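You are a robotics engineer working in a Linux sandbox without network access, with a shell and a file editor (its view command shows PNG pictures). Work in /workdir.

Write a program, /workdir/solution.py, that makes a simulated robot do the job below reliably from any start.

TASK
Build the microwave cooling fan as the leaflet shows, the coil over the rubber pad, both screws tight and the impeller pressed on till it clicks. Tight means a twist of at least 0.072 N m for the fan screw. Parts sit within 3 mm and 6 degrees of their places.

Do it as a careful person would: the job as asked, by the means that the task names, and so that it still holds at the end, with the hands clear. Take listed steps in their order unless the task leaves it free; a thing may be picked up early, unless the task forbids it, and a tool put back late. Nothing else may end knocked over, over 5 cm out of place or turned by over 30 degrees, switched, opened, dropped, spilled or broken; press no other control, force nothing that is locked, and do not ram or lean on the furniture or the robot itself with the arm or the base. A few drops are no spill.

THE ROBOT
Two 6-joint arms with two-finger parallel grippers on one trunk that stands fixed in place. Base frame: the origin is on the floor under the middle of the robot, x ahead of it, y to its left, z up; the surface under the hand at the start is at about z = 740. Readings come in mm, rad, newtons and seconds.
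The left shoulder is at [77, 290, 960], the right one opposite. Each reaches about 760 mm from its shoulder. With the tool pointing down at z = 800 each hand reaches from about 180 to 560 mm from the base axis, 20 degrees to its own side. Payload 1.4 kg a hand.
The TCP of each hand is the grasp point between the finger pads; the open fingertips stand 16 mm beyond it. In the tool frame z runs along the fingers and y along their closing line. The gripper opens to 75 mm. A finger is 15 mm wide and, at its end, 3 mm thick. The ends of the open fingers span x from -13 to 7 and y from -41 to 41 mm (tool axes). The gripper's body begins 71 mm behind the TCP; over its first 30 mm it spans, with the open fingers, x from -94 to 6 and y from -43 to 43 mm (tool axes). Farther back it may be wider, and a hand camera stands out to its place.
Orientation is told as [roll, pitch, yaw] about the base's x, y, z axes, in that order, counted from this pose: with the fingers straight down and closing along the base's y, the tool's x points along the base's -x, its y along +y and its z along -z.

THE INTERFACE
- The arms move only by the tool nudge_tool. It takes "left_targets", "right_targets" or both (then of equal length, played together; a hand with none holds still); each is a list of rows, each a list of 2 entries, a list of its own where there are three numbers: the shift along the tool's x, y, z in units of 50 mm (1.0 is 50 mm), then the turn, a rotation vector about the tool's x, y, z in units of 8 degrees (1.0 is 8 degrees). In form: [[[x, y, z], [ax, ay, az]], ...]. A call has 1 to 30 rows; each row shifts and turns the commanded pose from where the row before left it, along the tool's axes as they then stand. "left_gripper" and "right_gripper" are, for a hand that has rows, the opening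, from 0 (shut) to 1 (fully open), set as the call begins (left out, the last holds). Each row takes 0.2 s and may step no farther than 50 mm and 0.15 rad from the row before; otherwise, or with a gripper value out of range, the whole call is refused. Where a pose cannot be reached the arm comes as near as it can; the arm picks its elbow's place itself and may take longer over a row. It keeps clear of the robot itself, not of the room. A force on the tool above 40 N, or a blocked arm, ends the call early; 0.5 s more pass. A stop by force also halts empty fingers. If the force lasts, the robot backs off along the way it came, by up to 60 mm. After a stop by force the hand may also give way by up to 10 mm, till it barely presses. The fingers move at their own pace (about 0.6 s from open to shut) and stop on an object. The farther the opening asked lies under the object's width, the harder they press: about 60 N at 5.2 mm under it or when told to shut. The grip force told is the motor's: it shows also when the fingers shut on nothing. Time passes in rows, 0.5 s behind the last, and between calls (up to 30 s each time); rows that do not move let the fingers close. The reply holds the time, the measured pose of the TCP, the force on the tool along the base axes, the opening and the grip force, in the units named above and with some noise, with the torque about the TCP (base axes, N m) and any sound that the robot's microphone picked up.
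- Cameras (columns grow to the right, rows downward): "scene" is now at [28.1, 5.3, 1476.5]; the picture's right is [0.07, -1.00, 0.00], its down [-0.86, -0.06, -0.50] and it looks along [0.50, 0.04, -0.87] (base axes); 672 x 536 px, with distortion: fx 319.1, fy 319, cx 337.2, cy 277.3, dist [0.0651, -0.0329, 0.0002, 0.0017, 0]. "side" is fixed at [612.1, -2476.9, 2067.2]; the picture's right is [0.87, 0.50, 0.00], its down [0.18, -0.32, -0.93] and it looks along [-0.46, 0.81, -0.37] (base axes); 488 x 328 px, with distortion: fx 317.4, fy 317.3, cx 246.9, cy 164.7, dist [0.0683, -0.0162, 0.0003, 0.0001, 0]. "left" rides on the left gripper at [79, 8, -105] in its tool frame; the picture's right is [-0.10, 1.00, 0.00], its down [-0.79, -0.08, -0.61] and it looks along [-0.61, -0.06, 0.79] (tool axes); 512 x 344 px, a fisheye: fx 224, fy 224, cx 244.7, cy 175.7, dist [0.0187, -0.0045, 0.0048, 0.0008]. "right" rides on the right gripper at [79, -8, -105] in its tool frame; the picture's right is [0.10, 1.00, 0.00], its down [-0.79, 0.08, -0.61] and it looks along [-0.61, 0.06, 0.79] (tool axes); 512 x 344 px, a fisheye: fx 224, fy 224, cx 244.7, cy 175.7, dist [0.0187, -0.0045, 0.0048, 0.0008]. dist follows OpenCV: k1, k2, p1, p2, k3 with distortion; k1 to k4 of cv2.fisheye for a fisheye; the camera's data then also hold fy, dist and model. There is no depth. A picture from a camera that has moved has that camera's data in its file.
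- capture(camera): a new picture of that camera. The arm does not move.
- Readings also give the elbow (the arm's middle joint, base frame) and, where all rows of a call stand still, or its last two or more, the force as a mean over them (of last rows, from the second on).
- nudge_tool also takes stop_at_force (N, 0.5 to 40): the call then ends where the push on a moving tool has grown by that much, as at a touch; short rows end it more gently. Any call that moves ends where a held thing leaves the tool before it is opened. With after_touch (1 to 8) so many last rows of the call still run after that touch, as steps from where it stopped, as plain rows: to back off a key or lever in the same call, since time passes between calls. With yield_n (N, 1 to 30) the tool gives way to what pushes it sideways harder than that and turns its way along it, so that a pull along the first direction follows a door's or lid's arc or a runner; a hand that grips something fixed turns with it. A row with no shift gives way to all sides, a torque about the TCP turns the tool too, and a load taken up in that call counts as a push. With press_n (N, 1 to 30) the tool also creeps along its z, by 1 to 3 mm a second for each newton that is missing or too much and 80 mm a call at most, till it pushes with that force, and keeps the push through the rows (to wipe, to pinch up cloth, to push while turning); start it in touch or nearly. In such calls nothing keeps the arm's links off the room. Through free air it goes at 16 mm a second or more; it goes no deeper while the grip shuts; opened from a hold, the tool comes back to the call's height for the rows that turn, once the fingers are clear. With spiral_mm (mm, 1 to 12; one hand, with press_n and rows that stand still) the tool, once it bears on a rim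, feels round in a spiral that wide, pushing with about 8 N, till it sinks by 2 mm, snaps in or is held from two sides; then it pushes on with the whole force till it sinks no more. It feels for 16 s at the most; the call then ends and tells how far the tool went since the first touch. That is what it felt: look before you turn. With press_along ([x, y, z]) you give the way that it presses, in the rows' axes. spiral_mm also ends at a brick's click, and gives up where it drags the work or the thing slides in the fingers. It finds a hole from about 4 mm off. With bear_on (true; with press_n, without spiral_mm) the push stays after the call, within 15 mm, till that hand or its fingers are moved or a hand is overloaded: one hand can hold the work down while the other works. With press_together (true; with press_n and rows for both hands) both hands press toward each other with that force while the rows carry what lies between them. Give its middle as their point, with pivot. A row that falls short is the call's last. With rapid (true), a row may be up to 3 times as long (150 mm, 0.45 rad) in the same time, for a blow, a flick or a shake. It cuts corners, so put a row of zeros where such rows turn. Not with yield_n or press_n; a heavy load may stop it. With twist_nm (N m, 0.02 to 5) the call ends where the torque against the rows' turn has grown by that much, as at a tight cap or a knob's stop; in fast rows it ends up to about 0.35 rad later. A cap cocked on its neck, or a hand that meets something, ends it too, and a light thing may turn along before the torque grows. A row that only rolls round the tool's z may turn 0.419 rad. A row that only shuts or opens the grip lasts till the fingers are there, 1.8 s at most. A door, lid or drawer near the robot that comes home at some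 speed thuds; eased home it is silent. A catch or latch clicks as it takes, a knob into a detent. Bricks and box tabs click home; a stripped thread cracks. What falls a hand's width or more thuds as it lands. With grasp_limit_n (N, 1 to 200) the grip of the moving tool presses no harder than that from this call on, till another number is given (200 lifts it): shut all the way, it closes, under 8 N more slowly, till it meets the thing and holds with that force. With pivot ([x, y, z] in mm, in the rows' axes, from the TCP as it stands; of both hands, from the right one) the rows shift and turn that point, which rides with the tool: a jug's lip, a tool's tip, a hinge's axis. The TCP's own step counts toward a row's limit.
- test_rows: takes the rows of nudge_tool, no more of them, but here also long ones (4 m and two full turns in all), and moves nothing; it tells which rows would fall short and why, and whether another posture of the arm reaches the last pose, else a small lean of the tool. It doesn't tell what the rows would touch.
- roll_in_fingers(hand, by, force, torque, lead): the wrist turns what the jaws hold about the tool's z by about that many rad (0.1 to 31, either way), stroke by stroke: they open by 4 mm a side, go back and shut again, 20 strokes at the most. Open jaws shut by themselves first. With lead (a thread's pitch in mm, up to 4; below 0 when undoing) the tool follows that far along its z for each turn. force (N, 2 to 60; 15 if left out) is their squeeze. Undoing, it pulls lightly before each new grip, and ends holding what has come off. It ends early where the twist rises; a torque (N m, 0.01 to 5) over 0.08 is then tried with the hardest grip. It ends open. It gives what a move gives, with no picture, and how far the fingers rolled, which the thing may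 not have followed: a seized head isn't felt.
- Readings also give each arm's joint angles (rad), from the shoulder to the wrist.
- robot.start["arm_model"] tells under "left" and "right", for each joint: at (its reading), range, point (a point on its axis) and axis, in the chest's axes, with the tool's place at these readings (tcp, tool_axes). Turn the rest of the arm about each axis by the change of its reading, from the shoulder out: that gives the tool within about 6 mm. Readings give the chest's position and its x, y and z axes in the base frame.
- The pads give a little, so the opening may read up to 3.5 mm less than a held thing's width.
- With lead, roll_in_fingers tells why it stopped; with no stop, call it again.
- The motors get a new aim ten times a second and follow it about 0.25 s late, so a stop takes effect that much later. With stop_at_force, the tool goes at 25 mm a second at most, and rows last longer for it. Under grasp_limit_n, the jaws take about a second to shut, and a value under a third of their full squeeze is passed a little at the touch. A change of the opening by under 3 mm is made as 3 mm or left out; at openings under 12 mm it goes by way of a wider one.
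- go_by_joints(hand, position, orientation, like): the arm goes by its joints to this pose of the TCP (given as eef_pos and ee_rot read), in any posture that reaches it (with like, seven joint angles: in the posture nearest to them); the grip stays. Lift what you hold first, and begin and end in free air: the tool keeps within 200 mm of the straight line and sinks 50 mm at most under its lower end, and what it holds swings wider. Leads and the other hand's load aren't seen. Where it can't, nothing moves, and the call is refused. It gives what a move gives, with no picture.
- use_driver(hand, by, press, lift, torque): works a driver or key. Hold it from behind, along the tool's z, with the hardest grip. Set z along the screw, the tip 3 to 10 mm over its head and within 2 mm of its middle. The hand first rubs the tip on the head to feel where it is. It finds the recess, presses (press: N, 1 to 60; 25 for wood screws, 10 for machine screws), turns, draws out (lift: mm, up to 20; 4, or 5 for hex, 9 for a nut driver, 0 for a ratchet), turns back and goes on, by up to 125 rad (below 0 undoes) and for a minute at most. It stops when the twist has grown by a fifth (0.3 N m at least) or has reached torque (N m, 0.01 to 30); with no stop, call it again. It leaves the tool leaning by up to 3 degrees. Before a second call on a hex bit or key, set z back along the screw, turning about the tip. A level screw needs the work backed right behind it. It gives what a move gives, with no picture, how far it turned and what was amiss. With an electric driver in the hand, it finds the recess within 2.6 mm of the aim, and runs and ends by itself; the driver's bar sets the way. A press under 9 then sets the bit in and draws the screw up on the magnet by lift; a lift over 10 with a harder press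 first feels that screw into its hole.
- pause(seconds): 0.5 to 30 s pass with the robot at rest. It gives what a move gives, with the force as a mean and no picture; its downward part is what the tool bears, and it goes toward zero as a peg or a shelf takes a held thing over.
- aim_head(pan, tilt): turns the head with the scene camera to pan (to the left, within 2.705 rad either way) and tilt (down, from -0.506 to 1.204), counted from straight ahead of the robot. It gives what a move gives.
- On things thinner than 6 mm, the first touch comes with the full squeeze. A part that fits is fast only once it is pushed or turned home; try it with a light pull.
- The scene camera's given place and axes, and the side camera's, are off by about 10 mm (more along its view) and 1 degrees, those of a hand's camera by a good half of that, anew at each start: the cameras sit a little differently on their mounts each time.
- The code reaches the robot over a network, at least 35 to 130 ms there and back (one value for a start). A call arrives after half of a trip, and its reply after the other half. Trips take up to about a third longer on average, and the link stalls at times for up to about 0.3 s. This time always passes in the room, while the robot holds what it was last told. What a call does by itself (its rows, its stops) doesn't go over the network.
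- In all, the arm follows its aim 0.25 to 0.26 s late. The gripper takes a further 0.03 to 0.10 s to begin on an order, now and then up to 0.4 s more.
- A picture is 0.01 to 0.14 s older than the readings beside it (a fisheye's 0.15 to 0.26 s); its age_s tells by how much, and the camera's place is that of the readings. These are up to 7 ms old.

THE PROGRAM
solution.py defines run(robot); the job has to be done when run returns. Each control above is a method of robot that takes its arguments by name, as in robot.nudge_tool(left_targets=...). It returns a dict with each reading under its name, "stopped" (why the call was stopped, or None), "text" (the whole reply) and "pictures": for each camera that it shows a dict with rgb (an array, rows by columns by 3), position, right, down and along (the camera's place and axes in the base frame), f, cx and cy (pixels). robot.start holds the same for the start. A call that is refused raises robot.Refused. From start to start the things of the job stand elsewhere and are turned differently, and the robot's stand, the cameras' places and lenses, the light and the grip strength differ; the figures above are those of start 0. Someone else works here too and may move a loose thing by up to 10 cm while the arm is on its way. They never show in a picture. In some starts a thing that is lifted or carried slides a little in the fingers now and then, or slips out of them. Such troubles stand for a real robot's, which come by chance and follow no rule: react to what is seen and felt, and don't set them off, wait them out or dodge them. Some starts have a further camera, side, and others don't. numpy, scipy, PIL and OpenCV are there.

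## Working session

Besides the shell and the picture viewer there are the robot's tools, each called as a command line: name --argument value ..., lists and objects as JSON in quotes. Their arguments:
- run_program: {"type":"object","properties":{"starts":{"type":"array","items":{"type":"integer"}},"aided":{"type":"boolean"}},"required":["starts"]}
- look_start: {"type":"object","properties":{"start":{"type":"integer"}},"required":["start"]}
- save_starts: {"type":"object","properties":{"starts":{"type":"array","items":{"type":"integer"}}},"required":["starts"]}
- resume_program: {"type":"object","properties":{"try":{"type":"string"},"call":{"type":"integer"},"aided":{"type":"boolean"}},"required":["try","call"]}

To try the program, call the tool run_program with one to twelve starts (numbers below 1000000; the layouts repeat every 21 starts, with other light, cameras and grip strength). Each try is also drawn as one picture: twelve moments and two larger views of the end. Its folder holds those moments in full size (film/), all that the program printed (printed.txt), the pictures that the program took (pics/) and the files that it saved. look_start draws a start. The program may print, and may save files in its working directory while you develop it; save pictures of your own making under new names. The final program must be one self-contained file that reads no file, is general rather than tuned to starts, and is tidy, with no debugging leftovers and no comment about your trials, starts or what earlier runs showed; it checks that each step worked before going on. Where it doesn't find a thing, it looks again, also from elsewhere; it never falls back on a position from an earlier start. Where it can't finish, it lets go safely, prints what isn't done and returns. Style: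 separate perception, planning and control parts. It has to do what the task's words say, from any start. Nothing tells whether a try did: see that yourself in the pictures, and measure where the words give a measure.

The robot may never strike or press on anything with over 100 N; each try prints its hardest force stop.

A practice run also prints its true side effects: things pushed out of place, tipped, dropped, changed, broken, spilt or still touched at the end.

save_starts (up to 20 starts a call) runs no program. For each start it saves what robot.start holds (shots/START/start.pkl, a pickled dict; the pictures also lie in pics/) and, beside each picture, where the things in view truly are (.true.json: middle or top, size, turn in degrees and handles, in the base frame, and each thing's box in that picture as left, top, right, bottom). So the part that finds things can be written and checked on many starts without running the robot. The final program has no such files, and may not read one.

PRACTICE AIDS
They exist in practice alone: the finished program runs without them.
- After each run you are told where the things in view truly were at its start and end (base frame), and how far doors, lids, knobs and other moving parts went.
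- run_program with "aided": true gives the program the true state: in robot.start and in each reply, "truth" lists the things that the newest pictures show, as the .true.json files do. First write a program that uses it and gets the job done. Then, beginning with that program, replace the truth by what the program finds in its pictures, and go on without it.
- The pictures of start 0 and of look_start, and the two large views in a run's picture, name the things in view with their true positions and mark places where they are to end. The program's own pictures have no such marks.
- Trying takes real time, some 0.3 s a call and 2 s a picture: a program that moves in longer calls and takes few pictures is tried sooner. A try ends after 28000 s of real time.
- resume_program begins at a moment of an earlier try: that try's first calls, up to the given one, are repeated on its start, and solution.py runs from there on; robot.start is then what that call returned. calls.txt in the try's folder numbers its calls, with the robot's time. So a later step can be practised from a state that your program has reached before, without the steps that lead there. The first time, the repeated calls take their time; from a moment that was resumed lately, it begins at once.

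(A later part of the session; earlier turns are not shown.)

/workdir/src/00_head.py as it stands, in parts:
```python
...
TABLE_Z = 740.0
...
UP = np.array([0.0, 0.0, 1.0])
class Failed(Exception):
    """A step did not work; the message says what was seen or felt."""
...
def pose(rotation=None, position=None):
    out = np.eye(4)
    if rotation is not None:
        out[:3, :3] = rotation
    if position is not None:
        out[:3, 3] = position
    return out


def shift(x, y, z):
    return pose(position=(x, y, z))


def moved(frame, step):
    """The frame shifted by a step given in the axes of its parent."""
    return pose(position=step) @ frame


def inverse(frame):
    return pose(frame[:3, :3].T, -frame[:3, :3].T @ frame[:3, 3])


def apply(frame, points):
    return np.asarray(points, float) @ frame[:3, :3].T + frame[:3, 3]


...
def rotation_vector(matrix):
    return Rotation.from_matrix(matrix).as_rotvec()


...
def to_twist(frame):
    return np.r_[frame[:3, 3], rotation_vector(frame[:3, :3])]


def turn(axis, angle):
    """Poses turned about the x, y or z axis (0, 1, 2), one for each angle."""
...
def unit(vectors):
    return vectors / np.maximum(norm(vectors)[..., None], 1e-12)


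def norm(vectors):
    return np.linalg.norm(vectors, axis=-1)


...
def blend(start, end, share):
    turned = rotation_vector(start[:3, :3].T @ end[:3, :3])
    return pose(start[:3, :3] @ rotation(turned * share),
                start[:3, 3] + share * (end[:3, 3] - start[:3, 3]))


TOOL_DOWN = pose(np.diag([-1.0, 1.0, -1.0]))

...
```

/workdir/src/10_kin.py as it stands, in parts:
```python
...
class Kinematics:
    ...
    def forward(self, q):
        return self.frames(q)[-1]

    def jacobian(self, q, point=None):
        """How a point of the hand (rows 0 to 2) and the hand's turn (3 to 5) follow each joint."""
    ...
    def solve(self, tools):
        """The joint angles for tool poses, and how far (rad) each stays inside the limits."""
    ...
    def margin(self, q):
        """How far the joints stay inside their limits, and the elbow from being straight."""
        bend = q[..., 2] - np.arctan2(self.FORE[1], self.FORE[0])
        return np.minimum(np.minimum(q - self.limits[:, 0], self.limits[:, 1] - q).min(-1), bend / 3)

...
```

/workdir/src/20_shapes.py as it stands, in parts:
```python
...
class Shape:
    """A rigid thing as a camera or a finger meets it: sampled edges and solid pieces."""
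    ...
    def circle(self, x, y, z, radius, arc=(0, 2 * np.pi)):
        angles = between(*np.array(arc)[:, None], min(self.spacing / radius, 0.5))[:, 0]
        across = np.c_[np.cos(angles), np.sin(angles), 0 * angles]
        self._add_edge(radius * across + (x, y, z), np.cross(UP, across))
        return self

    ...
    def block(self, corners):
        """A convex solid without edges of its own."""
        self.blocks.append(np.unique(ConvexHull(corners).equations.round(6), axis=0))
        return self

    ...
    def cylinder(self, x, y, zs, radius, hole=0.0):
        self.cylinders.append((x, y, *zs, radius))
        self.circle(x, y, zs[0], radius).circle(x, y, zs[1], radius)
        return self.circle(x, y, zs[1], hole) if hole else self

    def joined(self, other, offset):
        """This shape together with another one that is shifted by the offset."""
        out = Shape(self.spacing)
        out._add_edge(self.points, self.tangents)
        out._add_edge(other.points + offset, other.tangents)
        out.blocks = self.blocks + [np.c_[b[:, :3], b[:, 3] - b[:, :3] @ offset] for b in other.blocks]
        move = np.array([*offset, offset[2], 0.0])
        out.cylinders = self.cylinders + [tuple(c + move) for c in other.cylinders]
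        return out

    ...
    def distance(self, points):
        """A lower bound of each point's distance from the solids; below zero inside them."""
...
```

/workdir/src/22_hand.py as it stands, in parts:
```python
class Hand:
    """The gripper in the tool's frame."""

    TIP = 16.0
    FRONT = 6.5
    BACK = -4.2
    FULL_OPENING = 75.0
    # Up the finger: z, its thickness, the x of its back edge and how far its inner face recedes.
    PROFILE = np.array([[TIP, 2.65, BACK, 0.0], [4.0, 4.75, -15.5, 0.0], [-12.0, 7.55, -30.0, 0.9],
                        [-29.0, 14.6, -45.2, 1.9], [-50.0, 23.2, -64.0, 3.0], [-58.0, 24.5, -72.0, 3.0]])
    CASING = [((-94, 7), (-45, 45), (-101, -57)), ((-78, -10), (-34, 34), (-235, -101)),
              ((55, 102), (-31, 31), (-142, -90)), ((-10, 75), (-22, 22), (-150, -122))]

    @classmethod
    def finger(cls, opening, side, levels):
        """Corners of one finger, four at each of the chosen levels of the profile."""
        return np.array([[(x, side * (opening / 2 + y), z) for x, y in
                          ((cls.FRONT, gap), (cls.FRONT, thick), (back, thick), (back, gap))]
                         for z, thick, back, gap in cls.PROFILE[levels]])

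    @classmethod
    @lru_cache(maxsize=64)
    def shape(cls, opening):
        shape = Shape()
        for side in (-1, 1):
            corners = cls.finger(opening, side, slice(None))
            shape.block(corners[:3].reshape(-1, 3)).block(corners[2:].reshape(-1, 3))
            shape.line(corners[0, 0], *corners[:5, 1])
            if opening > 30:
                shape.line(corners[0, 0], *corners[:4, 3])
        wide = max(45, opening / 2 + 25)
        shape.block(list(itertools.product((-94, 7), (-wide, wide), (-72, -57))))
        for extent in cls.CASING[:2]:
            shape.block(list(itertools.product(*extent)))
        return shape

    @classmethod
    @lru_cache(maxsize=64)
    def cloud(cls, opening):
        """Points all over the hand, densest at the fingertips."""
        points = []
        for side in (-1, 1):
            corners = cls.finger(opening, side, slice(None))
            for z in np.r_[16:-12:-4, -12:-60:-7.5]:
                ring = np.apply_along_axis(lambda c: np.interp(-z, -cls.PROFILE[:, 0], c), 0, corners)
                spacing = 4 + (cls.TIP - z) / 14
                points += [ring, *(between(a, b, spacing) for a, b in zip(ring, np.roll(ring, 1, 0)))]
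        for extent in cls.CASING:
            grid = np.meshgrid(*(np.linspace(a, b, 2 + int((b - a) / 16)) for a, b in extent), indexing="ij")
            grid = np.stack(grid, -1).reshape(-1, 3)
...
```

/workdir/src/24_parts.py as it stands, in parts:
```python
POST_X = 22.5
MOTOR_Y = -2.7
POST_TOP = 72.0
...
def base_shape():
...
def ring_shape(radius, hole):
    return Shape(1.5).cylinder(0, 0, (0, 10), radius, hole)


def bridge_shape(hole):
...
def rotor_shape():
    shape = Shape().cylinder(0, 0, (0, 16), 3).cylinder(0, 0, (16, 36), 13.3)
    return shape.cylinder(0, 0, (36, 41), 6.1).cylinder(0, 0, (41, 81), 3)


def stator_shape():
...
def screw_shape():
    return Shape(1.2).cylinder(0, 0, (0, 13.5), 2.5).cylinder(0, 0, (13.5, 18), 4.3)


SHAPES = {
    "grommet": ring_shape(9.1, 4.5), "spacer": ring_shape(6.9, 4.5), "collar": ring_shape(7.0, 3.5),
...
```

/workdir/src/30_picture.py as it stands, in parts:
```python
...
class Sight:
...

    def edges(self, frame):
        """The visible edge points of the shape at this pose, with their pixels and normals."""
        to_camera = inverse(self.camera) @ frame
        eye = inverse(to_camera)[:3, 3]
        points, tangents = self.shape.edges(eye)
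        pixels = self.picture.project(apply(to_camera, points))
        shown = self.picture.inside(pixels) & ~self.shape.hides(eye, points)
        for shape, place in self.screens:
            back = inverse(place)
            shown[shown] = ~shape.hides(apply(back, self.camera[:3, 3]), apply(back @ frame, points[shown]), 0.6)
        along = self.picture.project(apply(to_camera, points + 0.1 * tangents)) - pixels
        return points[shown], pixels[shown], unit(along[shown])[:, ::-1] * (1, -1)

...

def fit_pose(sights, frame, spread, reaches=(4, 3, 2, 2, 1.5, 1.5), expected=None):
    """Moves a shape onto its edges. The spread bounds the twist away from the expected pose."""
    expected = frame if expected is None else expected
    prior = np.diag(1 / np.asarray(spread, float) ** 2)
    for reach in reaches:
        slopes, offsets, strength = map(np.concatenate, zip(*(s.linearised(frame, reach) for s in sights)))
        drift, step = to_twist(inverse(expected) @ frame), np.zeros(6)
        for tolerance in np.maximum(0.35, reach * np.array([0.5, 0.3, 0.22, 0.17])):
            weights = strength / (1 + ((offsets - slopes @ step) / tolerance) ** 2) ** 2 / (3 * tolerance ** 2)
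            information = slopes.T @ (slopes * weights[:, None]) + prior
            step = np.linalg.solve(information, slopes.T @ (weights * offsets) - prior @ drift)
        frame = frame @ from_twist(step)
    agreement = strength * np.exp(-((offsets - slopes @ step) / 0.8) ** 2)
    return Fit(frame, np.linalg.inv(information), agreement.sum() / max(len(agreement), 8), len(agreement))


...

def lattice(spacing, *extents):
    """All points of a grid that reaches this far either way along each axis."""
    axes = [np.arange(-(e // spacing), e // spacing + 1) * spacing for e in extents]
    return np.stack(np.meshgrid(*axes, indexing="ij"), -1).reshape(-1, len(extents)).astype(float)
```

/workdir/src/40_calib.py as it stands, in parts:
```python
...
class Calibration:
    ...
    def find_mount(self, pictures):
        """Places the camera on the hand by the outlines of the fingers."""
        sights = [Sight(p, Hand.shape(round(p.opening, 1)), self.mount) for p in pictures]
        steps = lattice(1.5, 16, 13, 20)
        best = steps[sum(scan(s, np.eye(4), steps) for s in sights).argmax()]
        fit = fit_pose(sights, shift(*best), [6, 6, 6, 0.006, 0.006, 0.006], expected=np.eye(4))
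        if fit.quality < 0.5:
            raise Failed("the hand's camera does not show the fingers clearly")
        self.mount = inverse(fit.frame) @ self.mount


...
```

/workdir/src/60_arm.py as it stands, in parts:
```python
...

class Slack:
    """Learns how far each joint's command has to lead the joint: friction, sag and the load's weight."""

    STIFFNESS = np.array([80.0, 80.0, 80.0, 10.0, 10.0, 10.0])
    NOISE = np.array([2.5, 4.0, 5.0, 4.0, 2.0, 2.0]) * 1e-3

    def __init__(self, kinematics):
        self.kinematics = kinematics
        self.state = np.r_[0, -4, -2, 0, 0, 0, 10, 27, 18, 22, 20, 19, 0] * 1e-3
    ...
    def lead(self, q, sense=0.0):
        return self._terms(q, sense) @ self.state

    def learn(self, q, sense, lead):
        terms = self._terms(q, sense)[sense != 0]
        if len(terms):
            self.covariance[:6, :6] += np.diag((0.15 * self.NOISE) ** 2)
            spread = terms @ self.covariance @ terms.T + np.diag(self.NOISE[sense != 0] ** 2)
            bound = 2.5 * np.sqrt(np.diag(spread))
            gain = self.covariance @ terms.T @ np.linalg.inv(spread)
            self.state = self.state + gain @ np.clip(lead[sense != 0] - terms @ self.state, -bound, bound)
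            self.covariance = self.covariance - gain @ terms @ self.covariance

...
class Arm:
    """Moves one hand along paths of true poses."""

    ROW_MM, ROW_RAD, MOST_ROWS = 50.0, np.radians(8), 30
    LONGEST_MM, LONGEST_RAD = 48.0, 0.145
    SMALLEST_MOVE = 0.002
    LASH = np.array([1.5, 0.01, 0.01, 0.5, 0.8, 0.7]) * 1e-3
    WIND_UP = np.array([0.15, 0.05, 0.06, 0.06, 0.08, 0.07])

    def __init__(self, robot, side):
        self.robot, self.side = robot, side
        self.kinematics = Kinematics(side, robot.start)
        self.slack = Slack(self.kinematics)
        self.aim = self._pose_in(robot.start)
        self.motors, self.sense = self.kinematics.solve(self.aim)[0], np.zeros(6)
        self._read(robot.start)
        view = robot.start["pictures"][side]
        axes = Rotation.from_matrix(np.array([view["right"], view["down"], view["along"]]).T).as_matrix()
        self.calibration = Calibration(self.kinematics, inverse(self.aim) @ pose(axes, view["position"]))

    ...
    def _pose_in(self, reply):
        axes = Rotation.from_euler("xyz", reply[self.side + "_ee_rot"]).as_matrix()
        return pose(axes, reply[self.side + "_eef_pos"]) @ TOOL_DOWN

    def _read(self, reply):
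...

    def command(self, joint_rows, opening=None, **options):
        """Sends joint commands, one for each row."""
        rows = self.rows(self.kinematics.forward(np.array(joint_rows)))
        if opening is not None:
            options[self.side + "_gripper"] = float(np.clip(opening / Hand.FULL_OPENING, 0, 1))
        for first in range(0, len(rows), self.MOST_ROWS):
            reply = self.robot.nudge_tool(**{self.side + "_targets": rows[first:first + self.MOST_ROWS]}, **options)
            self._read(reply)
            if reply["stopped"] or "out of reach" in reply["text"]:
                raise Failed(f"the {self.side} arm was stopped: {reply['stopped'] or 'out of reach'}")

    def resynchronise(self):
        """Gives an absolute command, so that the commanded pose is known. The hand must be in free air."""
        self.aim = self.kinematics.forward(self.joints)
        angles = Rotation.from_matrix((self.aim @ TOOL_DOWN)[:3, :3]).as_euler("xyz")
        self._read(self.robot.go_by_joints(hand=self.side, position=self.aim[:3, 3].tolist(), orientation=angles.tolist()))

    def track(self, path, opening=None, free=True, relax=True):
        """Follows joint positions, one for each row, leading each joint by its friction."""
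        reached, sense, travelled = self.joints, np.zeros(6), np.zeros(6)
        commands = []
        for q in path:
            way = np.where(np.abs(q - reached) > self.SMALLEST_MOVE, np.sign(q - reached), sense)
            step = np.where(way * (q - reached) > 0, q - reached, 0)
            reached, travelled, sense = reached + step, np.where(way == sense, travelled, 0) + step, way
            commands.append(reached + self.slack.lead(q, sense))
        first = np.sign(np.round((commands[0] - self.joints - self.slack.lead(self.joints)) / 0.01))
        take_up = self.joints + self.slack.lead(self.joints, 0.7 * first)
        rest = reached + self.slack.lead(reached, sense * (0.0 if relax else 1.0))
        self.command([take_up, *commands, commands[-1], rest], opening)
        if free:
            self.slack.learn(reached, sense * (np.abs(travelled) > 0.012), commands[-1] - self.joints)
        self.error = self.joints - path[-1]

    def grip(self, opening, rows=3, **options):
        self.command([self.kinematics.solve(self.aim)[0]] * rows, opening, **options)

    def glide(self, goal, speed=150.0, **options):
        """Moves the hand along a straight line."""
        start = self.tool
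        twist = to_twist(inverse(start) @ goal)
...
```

View /workdir/v/a.png

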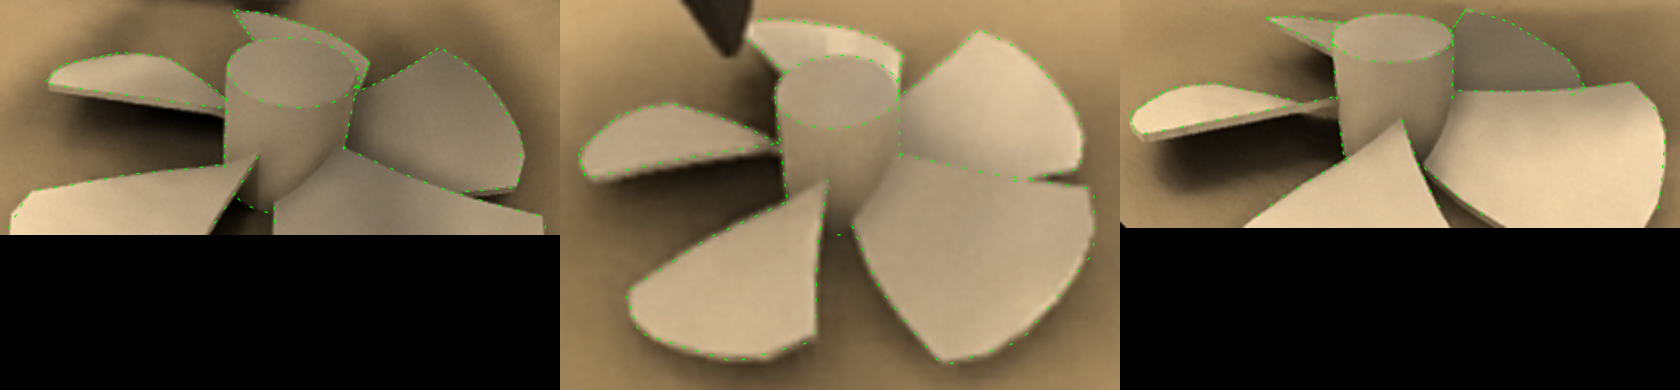

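```bash
cd /workdir && python - <<'EOF'
s=open('src/00_head.py').read()
s=s.replace('''TOOL_DOWN = pose(''','''def spread(shifts, turns, about=np.eye(4)):
    """The covariance of a twist, from standard deviations along and about the axes of a frame in the thing."""
    axes, point = about[:3, :3], about[:3, 3]
    carry = np.block([[axes, np.cross(point, axes.T).T], [np.zeros((3, 3)), axes]])
    return carry @ np.diag(np.r_[np.broadcast_to(shifts, 3), np.broadcast_to(turns, 3)] ** 2) @ carry.T


def lattice(spacing, *extents):
    """All points of a grid that reaches this far either way along each axis."""
    axes = [np.arange(-(e // spacing), e // spacing + 1) * spacing for e in extents]
    return np.stack(np.meshgrid(*axes, indexing="ij"), -1).reshape(-1, len(extents)).astype(float)


TOOL_DOWN = pose(''')
s=s.replace('''    return pose(frame[:3, :3].T, -frame[:3, :3].T @ frame[:3, 3])''','''    return np.linalg.inv(frame)''')
s=s.replace('''    return np.asarray(points, float) @ frame[:3, :3].T + frame[:3, 3]''','''    """Points given in a frame, or in each of several frames, in the parent's axes."""
    points = np.asarray(points, float)
    origin = frame[..., None, :3, 3] if frame.ndim > 2 and points.ndim > 1 else frame[..., :3, 3]
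    return points @ frame[..., :3, :3].swapaxes(-1, -2) + origin''')
open('src/00_head.py','w').write(s)
s=open('src/30_picture.py').read()
s=s[:s.index('\n\ndef lattice')]
s=s.replace('''def fit_pose(sights, frame, spread, reaches=(4, 3, 2, 2, 1.5, 1.5), expected=None):
    """Moves a shape onto its edges. The spread bounds the twist away from the expected pose."""''','''def fit_pose(sights, frame, doubt, reaches=(4, 3, 2, 2, 1.5, 1.5), expected=None):
    """Moves a shape onto its edges. The doubt is the covariance of its twist away from the expected pose."""''').replace("np.diag(1 / np.asarray(spread, float) ** 2)","np.linalg.inv(doubt)")
open('src/30_picture.py','w').write(s)
s=open('src/40_calib.py').read()
s=s.replace("[6, 6, 6, 0.006, 0.006, 0.006]","spread(6, 0.006)")
open('src/40_calib.py','w').write(s)
s=open('src/20_shapes.py').read()
s=s[:s.index('    def joined')]+s[s.index('    def edges'):]
s=s.replace('''        return out


def between''','''        return out

    @cached_property
    def skin(self):
        """Points all over the solids' surfaces."""
        low, high = self.points.min(0), self.points.max(0)
        grid = lattice(1.25, *(high - low) / 2 + 1) + (low + high) / 2
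        return grid[np.abs(self.distance(grid) + 0.3) < 0.7]


def between''')
open('src/20_shapes.py','w').write(s)
s=open('src/22_hand.py').read()
s=s[:s.index('    @classmethod\n    @lru_cache(maxsize=64)\n    def cloud')]+'''    @classmethod
    @lru_cache(maxsize=64)
    def finger_points(cls, opening):
        """Points all over the fingers, densest at their ends."""
        points = []
        for side in (-1, 1):
            corners = cls.finger(opening, side, slice(None))
            for z in np.r_[16:-12:-4, -12:-60:-7.5]:
                ring = np.apply_along_axis(lambda c: np.interp(-z, -cls.PROFILE[:, 0], c), 0, corners)
                spacing = 4 + (cls.TIP - z) / 14
                points += [ring, *(between(a, b, spacing) for a, b in zip(ring, np.roll(ring, 1, 0)))]
        return np.vstack(points)

    @classmethod
    @lru_cache(maxsize=1)
    def casing_points(cls):
        points = []
        for extent in cls.CASING:
            grid = np.meshgrid(*(np.linspace(a, b, 2 + int((b - a) / 16)) for a, b in extent), indexing="ij")
            grid = np.stack(grid, -1).reshape(-1, 3)
            points.append(grid[(grid[..., None] == extent).any((1, 2))])
        return np.vstack(points)

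    @classmethod
    def lowest(cls, tools, opening):
        """The height of the lowest corner of the fingertips."""
        corners = np.vstack([cls.finger(opening, side, [0])[0] for side in (-1, 1)]) + (0, 0, cls.SKIN)
        return apply(tools, corners)[..., 2].min(-1)
'''
s=s.replace("    FULL_OPENING = 75.0\n","    SKIN = 1.0\n    PAD = np.array([0.0, 0.0, 12.0])\n    FULL_OPENING = 75.0\n")
open('src/22_hand.py','w').write(s)
s=open('src/24_parts.py').read()
s=s[:s.index('SHAPES = {')]+'''def impeller_shape():
    shape = Shape(3.0).cylinder(0, 0, (0, 26), 11.3)
    radii, angles, heights = np.array([(11.3, -0.61, 3.3), (29.4, -0.51, 3.3), (48.1, -0.40, 3.3), (52.2, -0.16, 6.6),
                                       (52.2, 0.21, 11.8), (48.4, 0.45, 15.1), (29.4, 0.40, 15.1), (11.3, 0.35, 15.1)]).T
    for blade in np.arange(5) * 0.4 * np.pi:
        outline = np.c_[radii * np.cos(angles + blade), radii * np.sin(angles + blade), heights]
        shape.line(*outline).block(np.vstack([outline - 1.5 * UP, outline - 2.0 * UP]))
    return shape


@dataclass(frozen=True)
class Grip:
    """Where the pads meet a part. The closing line is its x or y axis (0, 1), or any way across a round part."""

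    point: tuple
    width: float
    axis: int = None
    cost: float = 0.0


@dataclass(eq=False)
class Part:
    """A kind of part. Its origin is the middle of its underside, where it meets its guide."""

    name: str
    shape: Shape
    grips: tuple = ()
    period: float = 0.0
    mass: float = 0.01
    soft: bool = False

    @property
    def keyed(self):
        """Whether it has to be turned the right way to fit."""
        return self.period >= np.pi


BRIDGE_GRIPS = (Grip((0, 0, 4), 18, axis=1), Grip((0, 0, 4), 61, axis=0, cost=0.5))

BASE = Part("base", base_shape(), period=2 * np.pi)
GROMMET = Part("grommet", ring_shape(9.0, 4.5), (Grip((0, 0, 5), 18),), soft=True)
SPACER = Part("spacer", ring_shape(6.9, 4.5), (Grip((0, 0, 5), 14),))
COLLAR = Part("collar", ring_shape(7.0, 3.5), (Grip((0, 0, 5), 14),))
FLAT_BRIDGE = Part("flat bridge", bridge_shape(4.5).circle(0, 0, 8, 5.6).circle(0, 0, 8, 3.4), BRIDGE_GRIPS, np.pi, 0.03)
BLUE_BRIDGE = Part("blue bridge", bridge_shape(2.9).cylinder(0, 0, (8, 12), 7.8, hole=3.2), BRIDGE_GRIPS, np.pi, 0.03)
ROTOR = Part("rotor", rotor_shape(), (Grip((0, 0, 58), 6),), mass=0.08)
STATOR = Part("stator", stator_shape(), (Grip((0, 7, 11), 59, axis=0), Grip((0, 13.2, 11), 67.3, axis=1, cost=2.0)),
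              2 * np.pi, 0.3)
SCREW = Part("screw", screw_shape(), (Grip((0, 0, 15.8), 8.6),))
IMPELLER = Part("impeller", impeller_shape(), (Grip((0, 0, 23), 22.6),), 0.4 * np.pi, 0.03)


@dataclass(frozen=True)
class Slot:
    """A part's place: its x on the base, its height where it meets its guide, and its height when home."""

    part: Part
    x: float
    entry: float
    seat: float

    @property
    def frame(self):
        return shift(self.x, MOTOR_Y, self.seat)


def on_both_posts(part, entry, seat):
    return [Slot(part, x, entry, seat) for x in (-POST_X, POST_X)]


SHAFT_TOP = 102.0
LEAFLET = [
    *on_both_posts(GROMMET, POST_TOP, 12), Slot(FLAT_BRIDGE, 0, POST_TOP, 22), *on_both_posts(SPACER, POST_TOP, 30),
    Slot(ROTOR, 0, 30, SHAFT_TOP - 82), Slot(STATOR, 0, POST_TOP, 40), *on_both_posts(SPACER, POST_TOP, 60),
    Slot(BLUE_BRIDGE, 0, SHAFT_TOP, 70), *on_both_posts(SCREW, 78, 71), Slot(COLLAR, 0, SHAFT_TOP, 82),
    Slot(IMPELLER, 0, SHAFT_TOP, 92),
]


@dataclass(eq=False)
class Thing:
    """One part, where it is thought to be."""

    part: Part
    frame: np.ndarray
'''
open('src/24_parts.py','w').write(s)
EOF
cat > src/50_plan.py <<'EOF'


# ======================================================================
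# Planning: free space
# ======================================================================

class Relief:
    """The heights of all that stands on the bench, to keep the hands clear of it."""

    CELL = 2.0
    CORNER = np.array([40.0, -700.0])
    SIZE = (450, 700)
    # Grades of clearance: the room (mm) round the fingers and round the hand's casing.
    GRADES = ((1.5, 5.0), (3.0, 8.0), (5.0, 12.0), (8.0, 16.0))
    PENALTY = np.array([np.inf, 3.0, 1.2, 0.3, 0.0])

    def __init__(self, things, clutter, vacated=None):
        self.heights = clutter.copy()
        for thing in things:
            points = apply(thing.frame, thing.part.shape.skin)
            np.maximum.at(self.heights, self.cells(points), points[:, 2].astype(np.float32))
        if vacated is not None:
            footprint = np.zeros(self.SIZE, np.uint8)
            cells = self.cells(apply(vacated.frame, vacated.part.shape.skin))
            footprint[cells] = 1
            self.heights[footprint > 0] = 0

    @classmethod
    def cells(cls, points):
        index = np.clip(((points[..., :2] - cls.CORNER) / cls.CELL).astype(int), 0, np.array(cls.SIZE) - 1)
        return index[..., 0], index[..., 1]

    @lru_cache(maxsize=12)
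    def widened(self, room):
        offsets = np.arange(-(room // self.CELL) - 1, room // self.CELL + 2) * self.CELL
        return cv2.dilate(self.heights, (np.hypot(offsets, offsets[:, None]) <= room + 0.6).astype(np.uint8))

    def clears(self, points, room):
        return (points[..., 2] > self.widened(room)[self.cells(points)] + room / 4).all(-1)

    def grade(self, tools, opening):
        """From 0, where the hand would hit something, to 4, where it has ample room."""
        fingers, casing = apply(tools, Hand.finger_points(round(opening))), apply(tools, Hand.casing_points())
        above = casing[..., 2].min(-1) - TABLE_Z
        grades = sum(self.clears(fingers, near) & self.clears(casing, far) & (above > far) for near, far in self.GRADES)
        return grades * clear_of_trunk(casing)


def clear_of_trunk(points):
    return (points[..., 0] > 140).all(-1)


def joint_line(start, end):
    return np.linspace(start, end, 3 + int(np.abs(end - start).max() / 0.05))


def straight(calibration, start, end):
    """Joint angles along a straight line of the hand, or None where it is out of reach."""
    twist = to_twist(inverse(start) @ end)
    shares = np.linspace(0, 1, 3 + int(max(norm(twist[:3]), 300 * norm(twist[3:])) / 8))
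    path, margins = calibration.joints(np.array([blend(start, end, share) for share in shares]))
    return path if margins.min() > 0.01 else None


def plan_transit(calibration, relief, start, end, opening, load=None):
    """A way from one posture to another that keeps the hand, and the points of its load, over everything."""
    lifts = sorted(itertools.product((0.0, 0.08, 0.16, 0.28, 0.45), repeat=2), key=sum)
    for least in (4, 2, 0):
        for first, second in lifts:
            stops = [start, start - first * SHOULDER, end - second * SHOULDER, end]
            middle = joint_line(stops[1], stops[2])
            tools = calibration.tool(middle)
            if (calibration.kinematics.margin(middle).min() > 0.01 and relief.grade(tools, opening).min() >= max(least, 1)
                    and Hand.lowest(tools, opening).min() > TABLE_Z + 5 * least
                    and (load is None or relief.clears(apply(tools, load), 2.0 + 3 * least).all()
                         and apply(tools, load)[..., 2].min() > TABLE_Z + 4 * least)):
                return np.vstack([joint_line(*stops[:2]), middle, joint_line(*stops[2:])])
    raise Failed("there is no free way for the arm")


SHOULDER = np.eye(6)[1]


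# ======================================================================
# Planning: grasps
# ======================================================================

@dataclass
class Grasp:
    """How a hand takes a part: the part's pose in the tool's frame, and how wide the fingers come."""

    grip: Grip
    in_hand: np.ndarray
    on_table: bool
    opening: float = 0.0
    cost: float = 0.0


@dataclass
class Transfer:
    arm: object
    grasp: Grasp
    goal: np.ndarray
    cost: float


PITCHES = np.arange(-0.95, 0.76, 0.1) + 0.05
HEADINGS = np.arange(24) * np.pi / 12
PICK_HOVER = 32.0
RELEASE_ROOM = 7.0


def closing_lines(frame, grip):
    if grip.axis is not None:
        lines = frame[:3, grip.axis] * np.array([[1], [-1]])
    elif abs(frame[2, 2]) > 0.9:
        lines = np.c_[np.cos(HEADINGS), np.sin(HEADINGS)] @ frame[:3, :2].T
    else:
        lines = unit(np.cross(UP, frame[:3, 2])) * np.array([[1], [-1]])
    return lines[np.abs(lines[:, 2]) < 0.45]


def list_grasps(thing):
    grasps = []
    for grip in thing.part.grips:
        for line in closing_lines(thing.frame, grip):
            down = unit(line * line[2] - UP)
            level = pose(np.c_[np.cross(line, down), line, down], apply(thing.frame, grip.point))
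            tools = level @ turn(1, PITCHES) @ shift(*-Hand.PAD)
            depths = TABLE_Z - Hand.lowest(tools, grip.width)
            grasps += [Grasp(grip, inverse(moved(tool, depth * UP * (depth > -2))) @ thing.frame, depth > -2)
                       for tool, depth in zip(tools, depths)]
    return grasps


def posture_cost(arm, tools, rise):
    """What speaks against these poses of the hand, each with the line above it; infinite if out of reach."""
    joints, margins = arm.calibration.joints(tools)
    margins = np.minimum(margins, arm.calibration.joints(moved(tools, rise * UP))[1])
    tilt = np.arccos(np.clip(-tools[..., 2, 2], -1, 1))
    return np.where(margins > 0.04, 0.04 / np.maximum(margins, 0.04) + tilt ** 2, np.inf), joints


def usable_grasps(arm, thing, relief):
    """The grasps that this arm reaches, each with the opening that leaves most room."""
    grasps = list_grasps(thing)
    if not grasps:
        return []
    tools = thing.frame @ inverse(np.array([grasp.in_hand for grasp in grasps]))
    costs, _ = posture_cost(arm, tools, PICK_HOVER)
    for grasp in grasps:
        grasp.cost = np.inf
    for grip in thing.part.grips:
        chosen = [i for i, grasp in enumerate(grasps) if grasp.grip is grip and np.isfinite(costs[i])]
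        for room in (22, 15, 10) if chosen else ():
            opening = min(grip.width + room, Hand.FULL_OPENING)
            penalties = Relief.PENALTY[relief.grade(moved(tools[chosen], 2 * UP), opening)]
            for i, cost in zip(chosen, costs[chosen] + penalties + grip.cost):
                if cost < grasps[i].cost:
                    grasps[i].cost, grasps[i].opening = cost, opening
    return [grasp for grasp in grasps if np.isfinite(grasp.cost)]


def plan_transfer(arm, grasps, goals, relief, rise, goal_costs=0.0, precise=False):
    """The best pair of a grasp and a goal pose of the part, or None."""
    if not grasps:
        return None
    tools = goals @ inverse(np.array([grasp.in_hand for grasp in grasps]))[:, None]
    costs, joints = posture_cost(arm, tools, rise)
    costs += np.array([grasp.cost for grasp in grasps])[:, None] + goal_costs
    costs += 0.6 * precise * np.cos(joints[..., 5]) ** 2
    widths = np.array([grasp.grip.width for grasp in grasps])
    best = Transfer(arm, None, None, np.inf)
    order = np.argsort(costs, axis=None)[:3000]
    for batch in np.array_split(order, 1 + len(order) // 100):
        rows, columns = np.unravel_index(batch, costs.shape)
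        totals = costs[rows, columns]
        if not totals[0] < best.cost:
            break
        for width in set(widths[rows]):
            same = (widths[rows] == width) & np.isfinite(totals)
            opening = min(width + RELEASE_ROOM, Hand.FULL_OPENING)
            totals[same] += Relief.PENALTY[relief.grade(moved(tools[rows[same], columns[same]], 4 * UP), opening)]
        k = totals.argmin()
        if totals[k] < best.cost:
            best = Transfer(arm, grasps[rows[k]], goals[columns[k]], totals[k])
    return best if best.grasp else None


def fitting_poses(slot, base):
    """All poses in which a part fills its slot."""
    angles = np.arange(0, 2 * np.pi - 0.01, slot.part.period) if slot.part.keyed else HEADINGS
    return base @ slot.frame @ turn(2, angles)


def cheapest(transfers):
    return min(filter(None, transfers), key=lambda transfer: transfer.cost, default=None)
EOF
python - <<'EOF'
s=open('/workdir/src/60_arm.py').read()
s=s.replace('''class Slack:''','''class Dropped(Failed):
    """What the hand held has left it."""


class Slack:''')
s=s.replace('''    def learn(self, q, sense, lead):''','''    def friction(self, q):
        return self.lead(q, np.ones(6)) - self.lead(q)

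    def learn(self, q, sense, lead):''')
s=s.replace("    SMALLEST_MOVE = 0.002\n","    SMALLEST_MOVE = 0.002\n    TRIM_NOISE = np.array([0, 0, 0, 3.5, 2.0, 2.0]) * 1e-3\n")
s=s.replace("        self.slack = Slack(self.kinematics)\n","        self.slack = Slack(self.kinematics)\n        self.trim_lead = np.array([0, 0, 0, 11.0, 6.0, 7.5]) * 1e-3\n        self.in_step = False\n        self.heard = \"\"\n")
s=s[:s.index('    def command(self')]+'''    def command(self, joint_rows, opening=None, **options):
        """Sends joint commands, one for each row."""
        rows = self.rows(self.kinematics.forward(np.array(joint_rows)))
        if opening is not None:
            options[self.side + "_gripper"] = float(np.clip(opening / Hand.FULL_OPENING, 0, 1))
        for first in range(0, len(rows), self.MOST_ROWS):
            reply = self.robot.nudge_tool(**{self.side + "_targets": rows[first:first + self.MOST_ROWS]}, **options)
            self.heard += reply["text"]
            if reply["stopped"] or "out of reach" in reply["text"]:
                self.aim, self.in_step = self._pose_in(reply), False
                self._read(reply)
                raise Failed(f"the {self.side} arm was stopped: {reply['stopped'] or 'out of reach'}")
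            self._read(reply)

    def resynchronise(self):
        """Gives an absolute command, so that the commanded pose is known. The hand must be in free air."""
        if not self.in_step:
            aim = self.kinematics.forward(self.joints)
            angles = Rotation.from_matrix((aim @ TOOL_DOWN)[:3, :3]).as_euler("xyz")
            reply = self.robot.go_by_joints(hand=self.side, position=aim[:3, 3].tolist(), orientation=angles.tolist())
            self.aim, self.in_step = aim, True
            self._read(reply)

    def _timed(self, path, speed):
        """Joint positions along a path, one for each row, slower toward both its ends."""
        tools = self.kinematics.forward(path)
        turns = norm(rotation_vector(tools[:-1, :3, :3].swapaxes(1, 2) @ tools[1:, :3, :3]))
        along = np.r_[0, np.cumsum(np.maximum(norm(np.diff(tools[:, :3, 3], axis=0)), 330 * turns))]
        marks = np.linspace(0, along[-1], 200)
        speeds = np.minimum(speed, np.minimum(45 + 3.5 * marks, 18 + 4 * marks[::-1]))
        times = np.r_[0, np.cumsum(np.diff(marks) / speeds[1:])]
        stops = np.interp(np.linspace(0, times[-1], 2 + int(times[-1] / 0.2))[1:], times, marks)
        return np.stack([np.interp(stops, along, angles) for angles in path.T], -1)

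    def follow(self, path, speed=225.0, press=0.0, free=True, wait=0, **options):
        """Follows a path of joint angles, leading each joint by its friction.

        The hand first waits for some rows, and at the end the shoulder pushes on downward by press (mm).
        """
        reached, sense, travelled = self.joints, np.zeros(6), np.zeros(6)
        commands = []
        for q in self._timed(np.vstack([reached, path]), speed):
            way = np.where(np.abs(q - reached) > self.SMALLEST_MOVE, np.sign(q - reached), sense)
            step = np.where(way * (q - reached) > 0, q - reached, 0)
            reached, travelled, sense = reached + step, np.where(way == sense, travelled, 0) + step, way
            commands.append(reached + self.slack.lead(q, sense))
        first = np.sign(np.round((commands[0] - self.joints - self.slack.lead(self.joints)) / 0.01))
        start = [self.joints + self.slack.lead(self.joints, share * first) for share in [0.0] * wait + [0.7]]
        end = [commands[-1], reached + self.slack.lead(reached)]
        if press:
            end = [commands[-1] + self._lowering(press / 2)] + [self._pressing(reached, press)] * 2
        self.command(start + commands + end, **options)
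        if free and not press:
            self.slack.learn(reached, sense * (np.abs(travelled) > 0.012), commands[-1] - self.joints)

    def line_to(self, goal, start=None):
        path = straight(self.calibration, self.tool if start is None else start, goal)
        if path is None:
            raise Failed(f"the {self.side} arm cannot reach along that line")
        return path

    def glide(self, goal, speed=120.0, **options):
        self.follow(self.line_to(goal), speed, **options)

    def grip(self, opening, **options):
        """Shuts or opens the fingers, the arm's command staying as it is."""
        self.command([self.kinematics.solve(self.aim)[0]], opening, **options)

    def _lowering(self, depth):
        """The turn of the shoulder that lowers the hand by this much."""
        return SHOULDER * depth / -self.kinematics.jacobian(self.joints)[2, 1]

    def _yielding(self, q, force):
        """How far the joints give under a force that the fingertips exert."""
        return self.kinematics.jacobian(q, apply(self.kinematics.forward(q), Hand.PAD))[:3].T @ force * 1e-3 / Slack.STIFFNESS

    def _pressing(self, q, depth):
        """The command that presses down by the shoulder while friction keeps the other joints still."""
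        lowering = self._lowering(depth)
        braced = self._yielding(q, -UP)
        bound = 0.6 * self.slack.friction(q)
        return q + self.slack.lead(q, SHOULDER) + lowering + np.clip(braced * lowering[1] / braced[1], -bound, bound) * (1 - SHOULDER)

    def _lowered_to(self, point, height):
        """The joint angles at which the shoulder alone has brought a point of the hand to this height."""
        q = self.joints
        for _ in range(3):
            place = apply(self.calibration.tool(q), point)
            q = q + SHOULDER * (height - place[2]) / self.kinematics.jacobian(q, place)[2, 1]
        return q

    def hover_for(self, goal, gap):
        """The pose from which the shoulder alone lowers the hand to the goal."""
        q, _ = self.calibration.joints(goal)
        return self.calibration.tool(q + SHOULDER * gap / self.kinematics.jacobian(q)[2, 1])

    def trim(self, goal, point, tolerance, span=0.0, tries=3):
        """Corrects with the wrist where a point of the hand will come down. The span (mm) weighs the turn."""
        target = apply(goal, point)
        weights = np.array([1, 1, 0, 9, 9, span])
        for attempt in range(tries + 1):
            q = self._lowered_to(point, target[2])
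            tool = self.calibration.tool(q)
            error = weights * np.r_[target - apply(tool, point), rotation_vector(goal[:3, :3] @ tool[:3, :3].T)]
            self.miss = norm(error[[0, 1, 5]])
            if self.miss < tolerance or attempt == tries:
                return self.miss
            effects = self.kinematics.jacobian(q, target)
            effects = weights[:, None] * (effects - np.outer(effects[:, 1], effects[2] / effects[2, 1]))
            steps = [np.linalg.solve(e.T @ e + np.diag([1, 1, 1, 1, 1, 60.0]), e.T @ error)
                     for e in (effects * np.r_[0, 0, 0, used] for used in itertools.product((0, 1), repeat=3))]
            self._step_wrist(min(steps[1:], key=lambda step: norm(error - effects @ step) ** 2 + 60 * step[5] ** 2
                                 + (norm(effects.T) ** 2) @ (self.TRIM_NOISE * (step != 0)) ** 2))

    def _step_wrist(self, step):
        """Lands wrist joints finely: each backs off and then comes to its goal in one short stroke."""
        q, used = self.joints, 1.0 * (step != 0)
        back = q + step - 0.018 * used + self.slack.lead(q, -used)
        stroke = q + step + self.slack.lead(q, used) + self.trim_lead * used
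        self.command([back] * (2 if np.abs(step).max() < 0.03 else 3) + [stroke, q + step + self.slack.lead(q)])
        self.trim_lead += 0.3 * used * np.clip(q + step - self.joints, -0.008, 0.008)

    def dip(self, point, height, press):
        """Lowers a point of the hand to this height by the shoulder alone, and presses on by some mm."""
        q, end = self.joints, self._pressing(self._lowered_to(point, height), press)
        start = q + self.slack.lead(q, SHOULDER)
        self.command([start + share * (end - start) for share in (0.15, 0.45, 0.75, 1, 1)])

    def rub(self, strength=3.0):
        """Keeps pressing while it pushes sideways all round, ever harder, till the part finds its guide."""
        pressing = self.kinematics.solve(self.aim)[0]
        angles, forces = np.arange(14) * 1.87, np.linspace(1.2, strength, 14)
        self.command([pressing + self._yielding(self.joints, force * np.array([np.cos(a), np.sin(a), 0])) * (1, 0, 1, 1, 1, 6)
                      for a, force in zip(angles, forces)] + [pressing])

    def push(self, force, rows=5):
        """Presses straight down with this force (N)."""
        q, start = self.joints, self.kinematics.solve(self.aim)[0]
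        yielding = self._yielding(q, -force * UP)
        end = q + self.slack.lead(q, np.clip(yielding / self.slack.friction(q), -1, 1) * (SHOULDER + 0.5 * (1 - SHOULDER))) + yielding
        self.command(np.linspace(start, end, rows + 1)[1:])

    def ease(self, rows=2):
        """Takes the strain off the arm where it is."""
        self.command(np.linspace(self.kinematics.solve(self.aim)[0], self.joints + self.slack.lead(self.joints), rows + 1)[1:])
'''
open('/workdir/src/60_arm.py','w').write(s)
EOF
```

```text
(no output)
```

```bash
cd /workdir; ls; ls src dev; wc -l src/* dev/*; cat build.sh
```

```text
build.sh
c1.pkl
c2.pkl
c3.pkl
claims
dev
dims.pkl
finger.pkl
imp.pkl
lay.py
mont.py
obs.pkl
pics
runs
shots
solution.py
src
start0
t.py
v
dev:
calib.py
dims1.py
e1.py
e2.py
e3.py
e4.py
e5.py
e6.py
e7.py
e8.py
kin0.py
lib0.py
load.py
rec.py
tools.py
vis0.py
x0.py
xp.py

src:
00_head.py
10_kin.py
20_shapes.py
22_hand.py
24_parts.py
30_picture.py
40_calib.py
50_plan.py
60_arm.py
   136 src/00_head.py
    95 src/10_kin.py
   110 src/20_shapes.py
    67 src/22_hand.py
   134 src/24_parts.py
   139 src/30_picture.py
    82 src/40_calib.py
   197 src/50_plan.py
   250 src/60_arm.py
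    30 dev/calib.py
    53 dev/dims1.py
    33 dev/e1.py
    32 dev/e2.py
    38 dev/e3.py
    24 dev/e4.py
    34 dev/e5.py
    22 dev/e6.py
    22 dev/e7.py
    52 dev/e8.py
    30 dev/kin0.py
    39 dev/lib0.py
     6 dev/load.py
    73 dev/rec.py
    43 dev/tools.py
   120 dev/vis0.py
    35 dev/x0.py
    45 dev/xp.py
  1941 total
#!/bin/bash
# build.sh [dev files...]: concatenates the sources
rm -rf claims; mkdir claims
cat src/*.py "$@" > solution.py; python -c "import solution"
```

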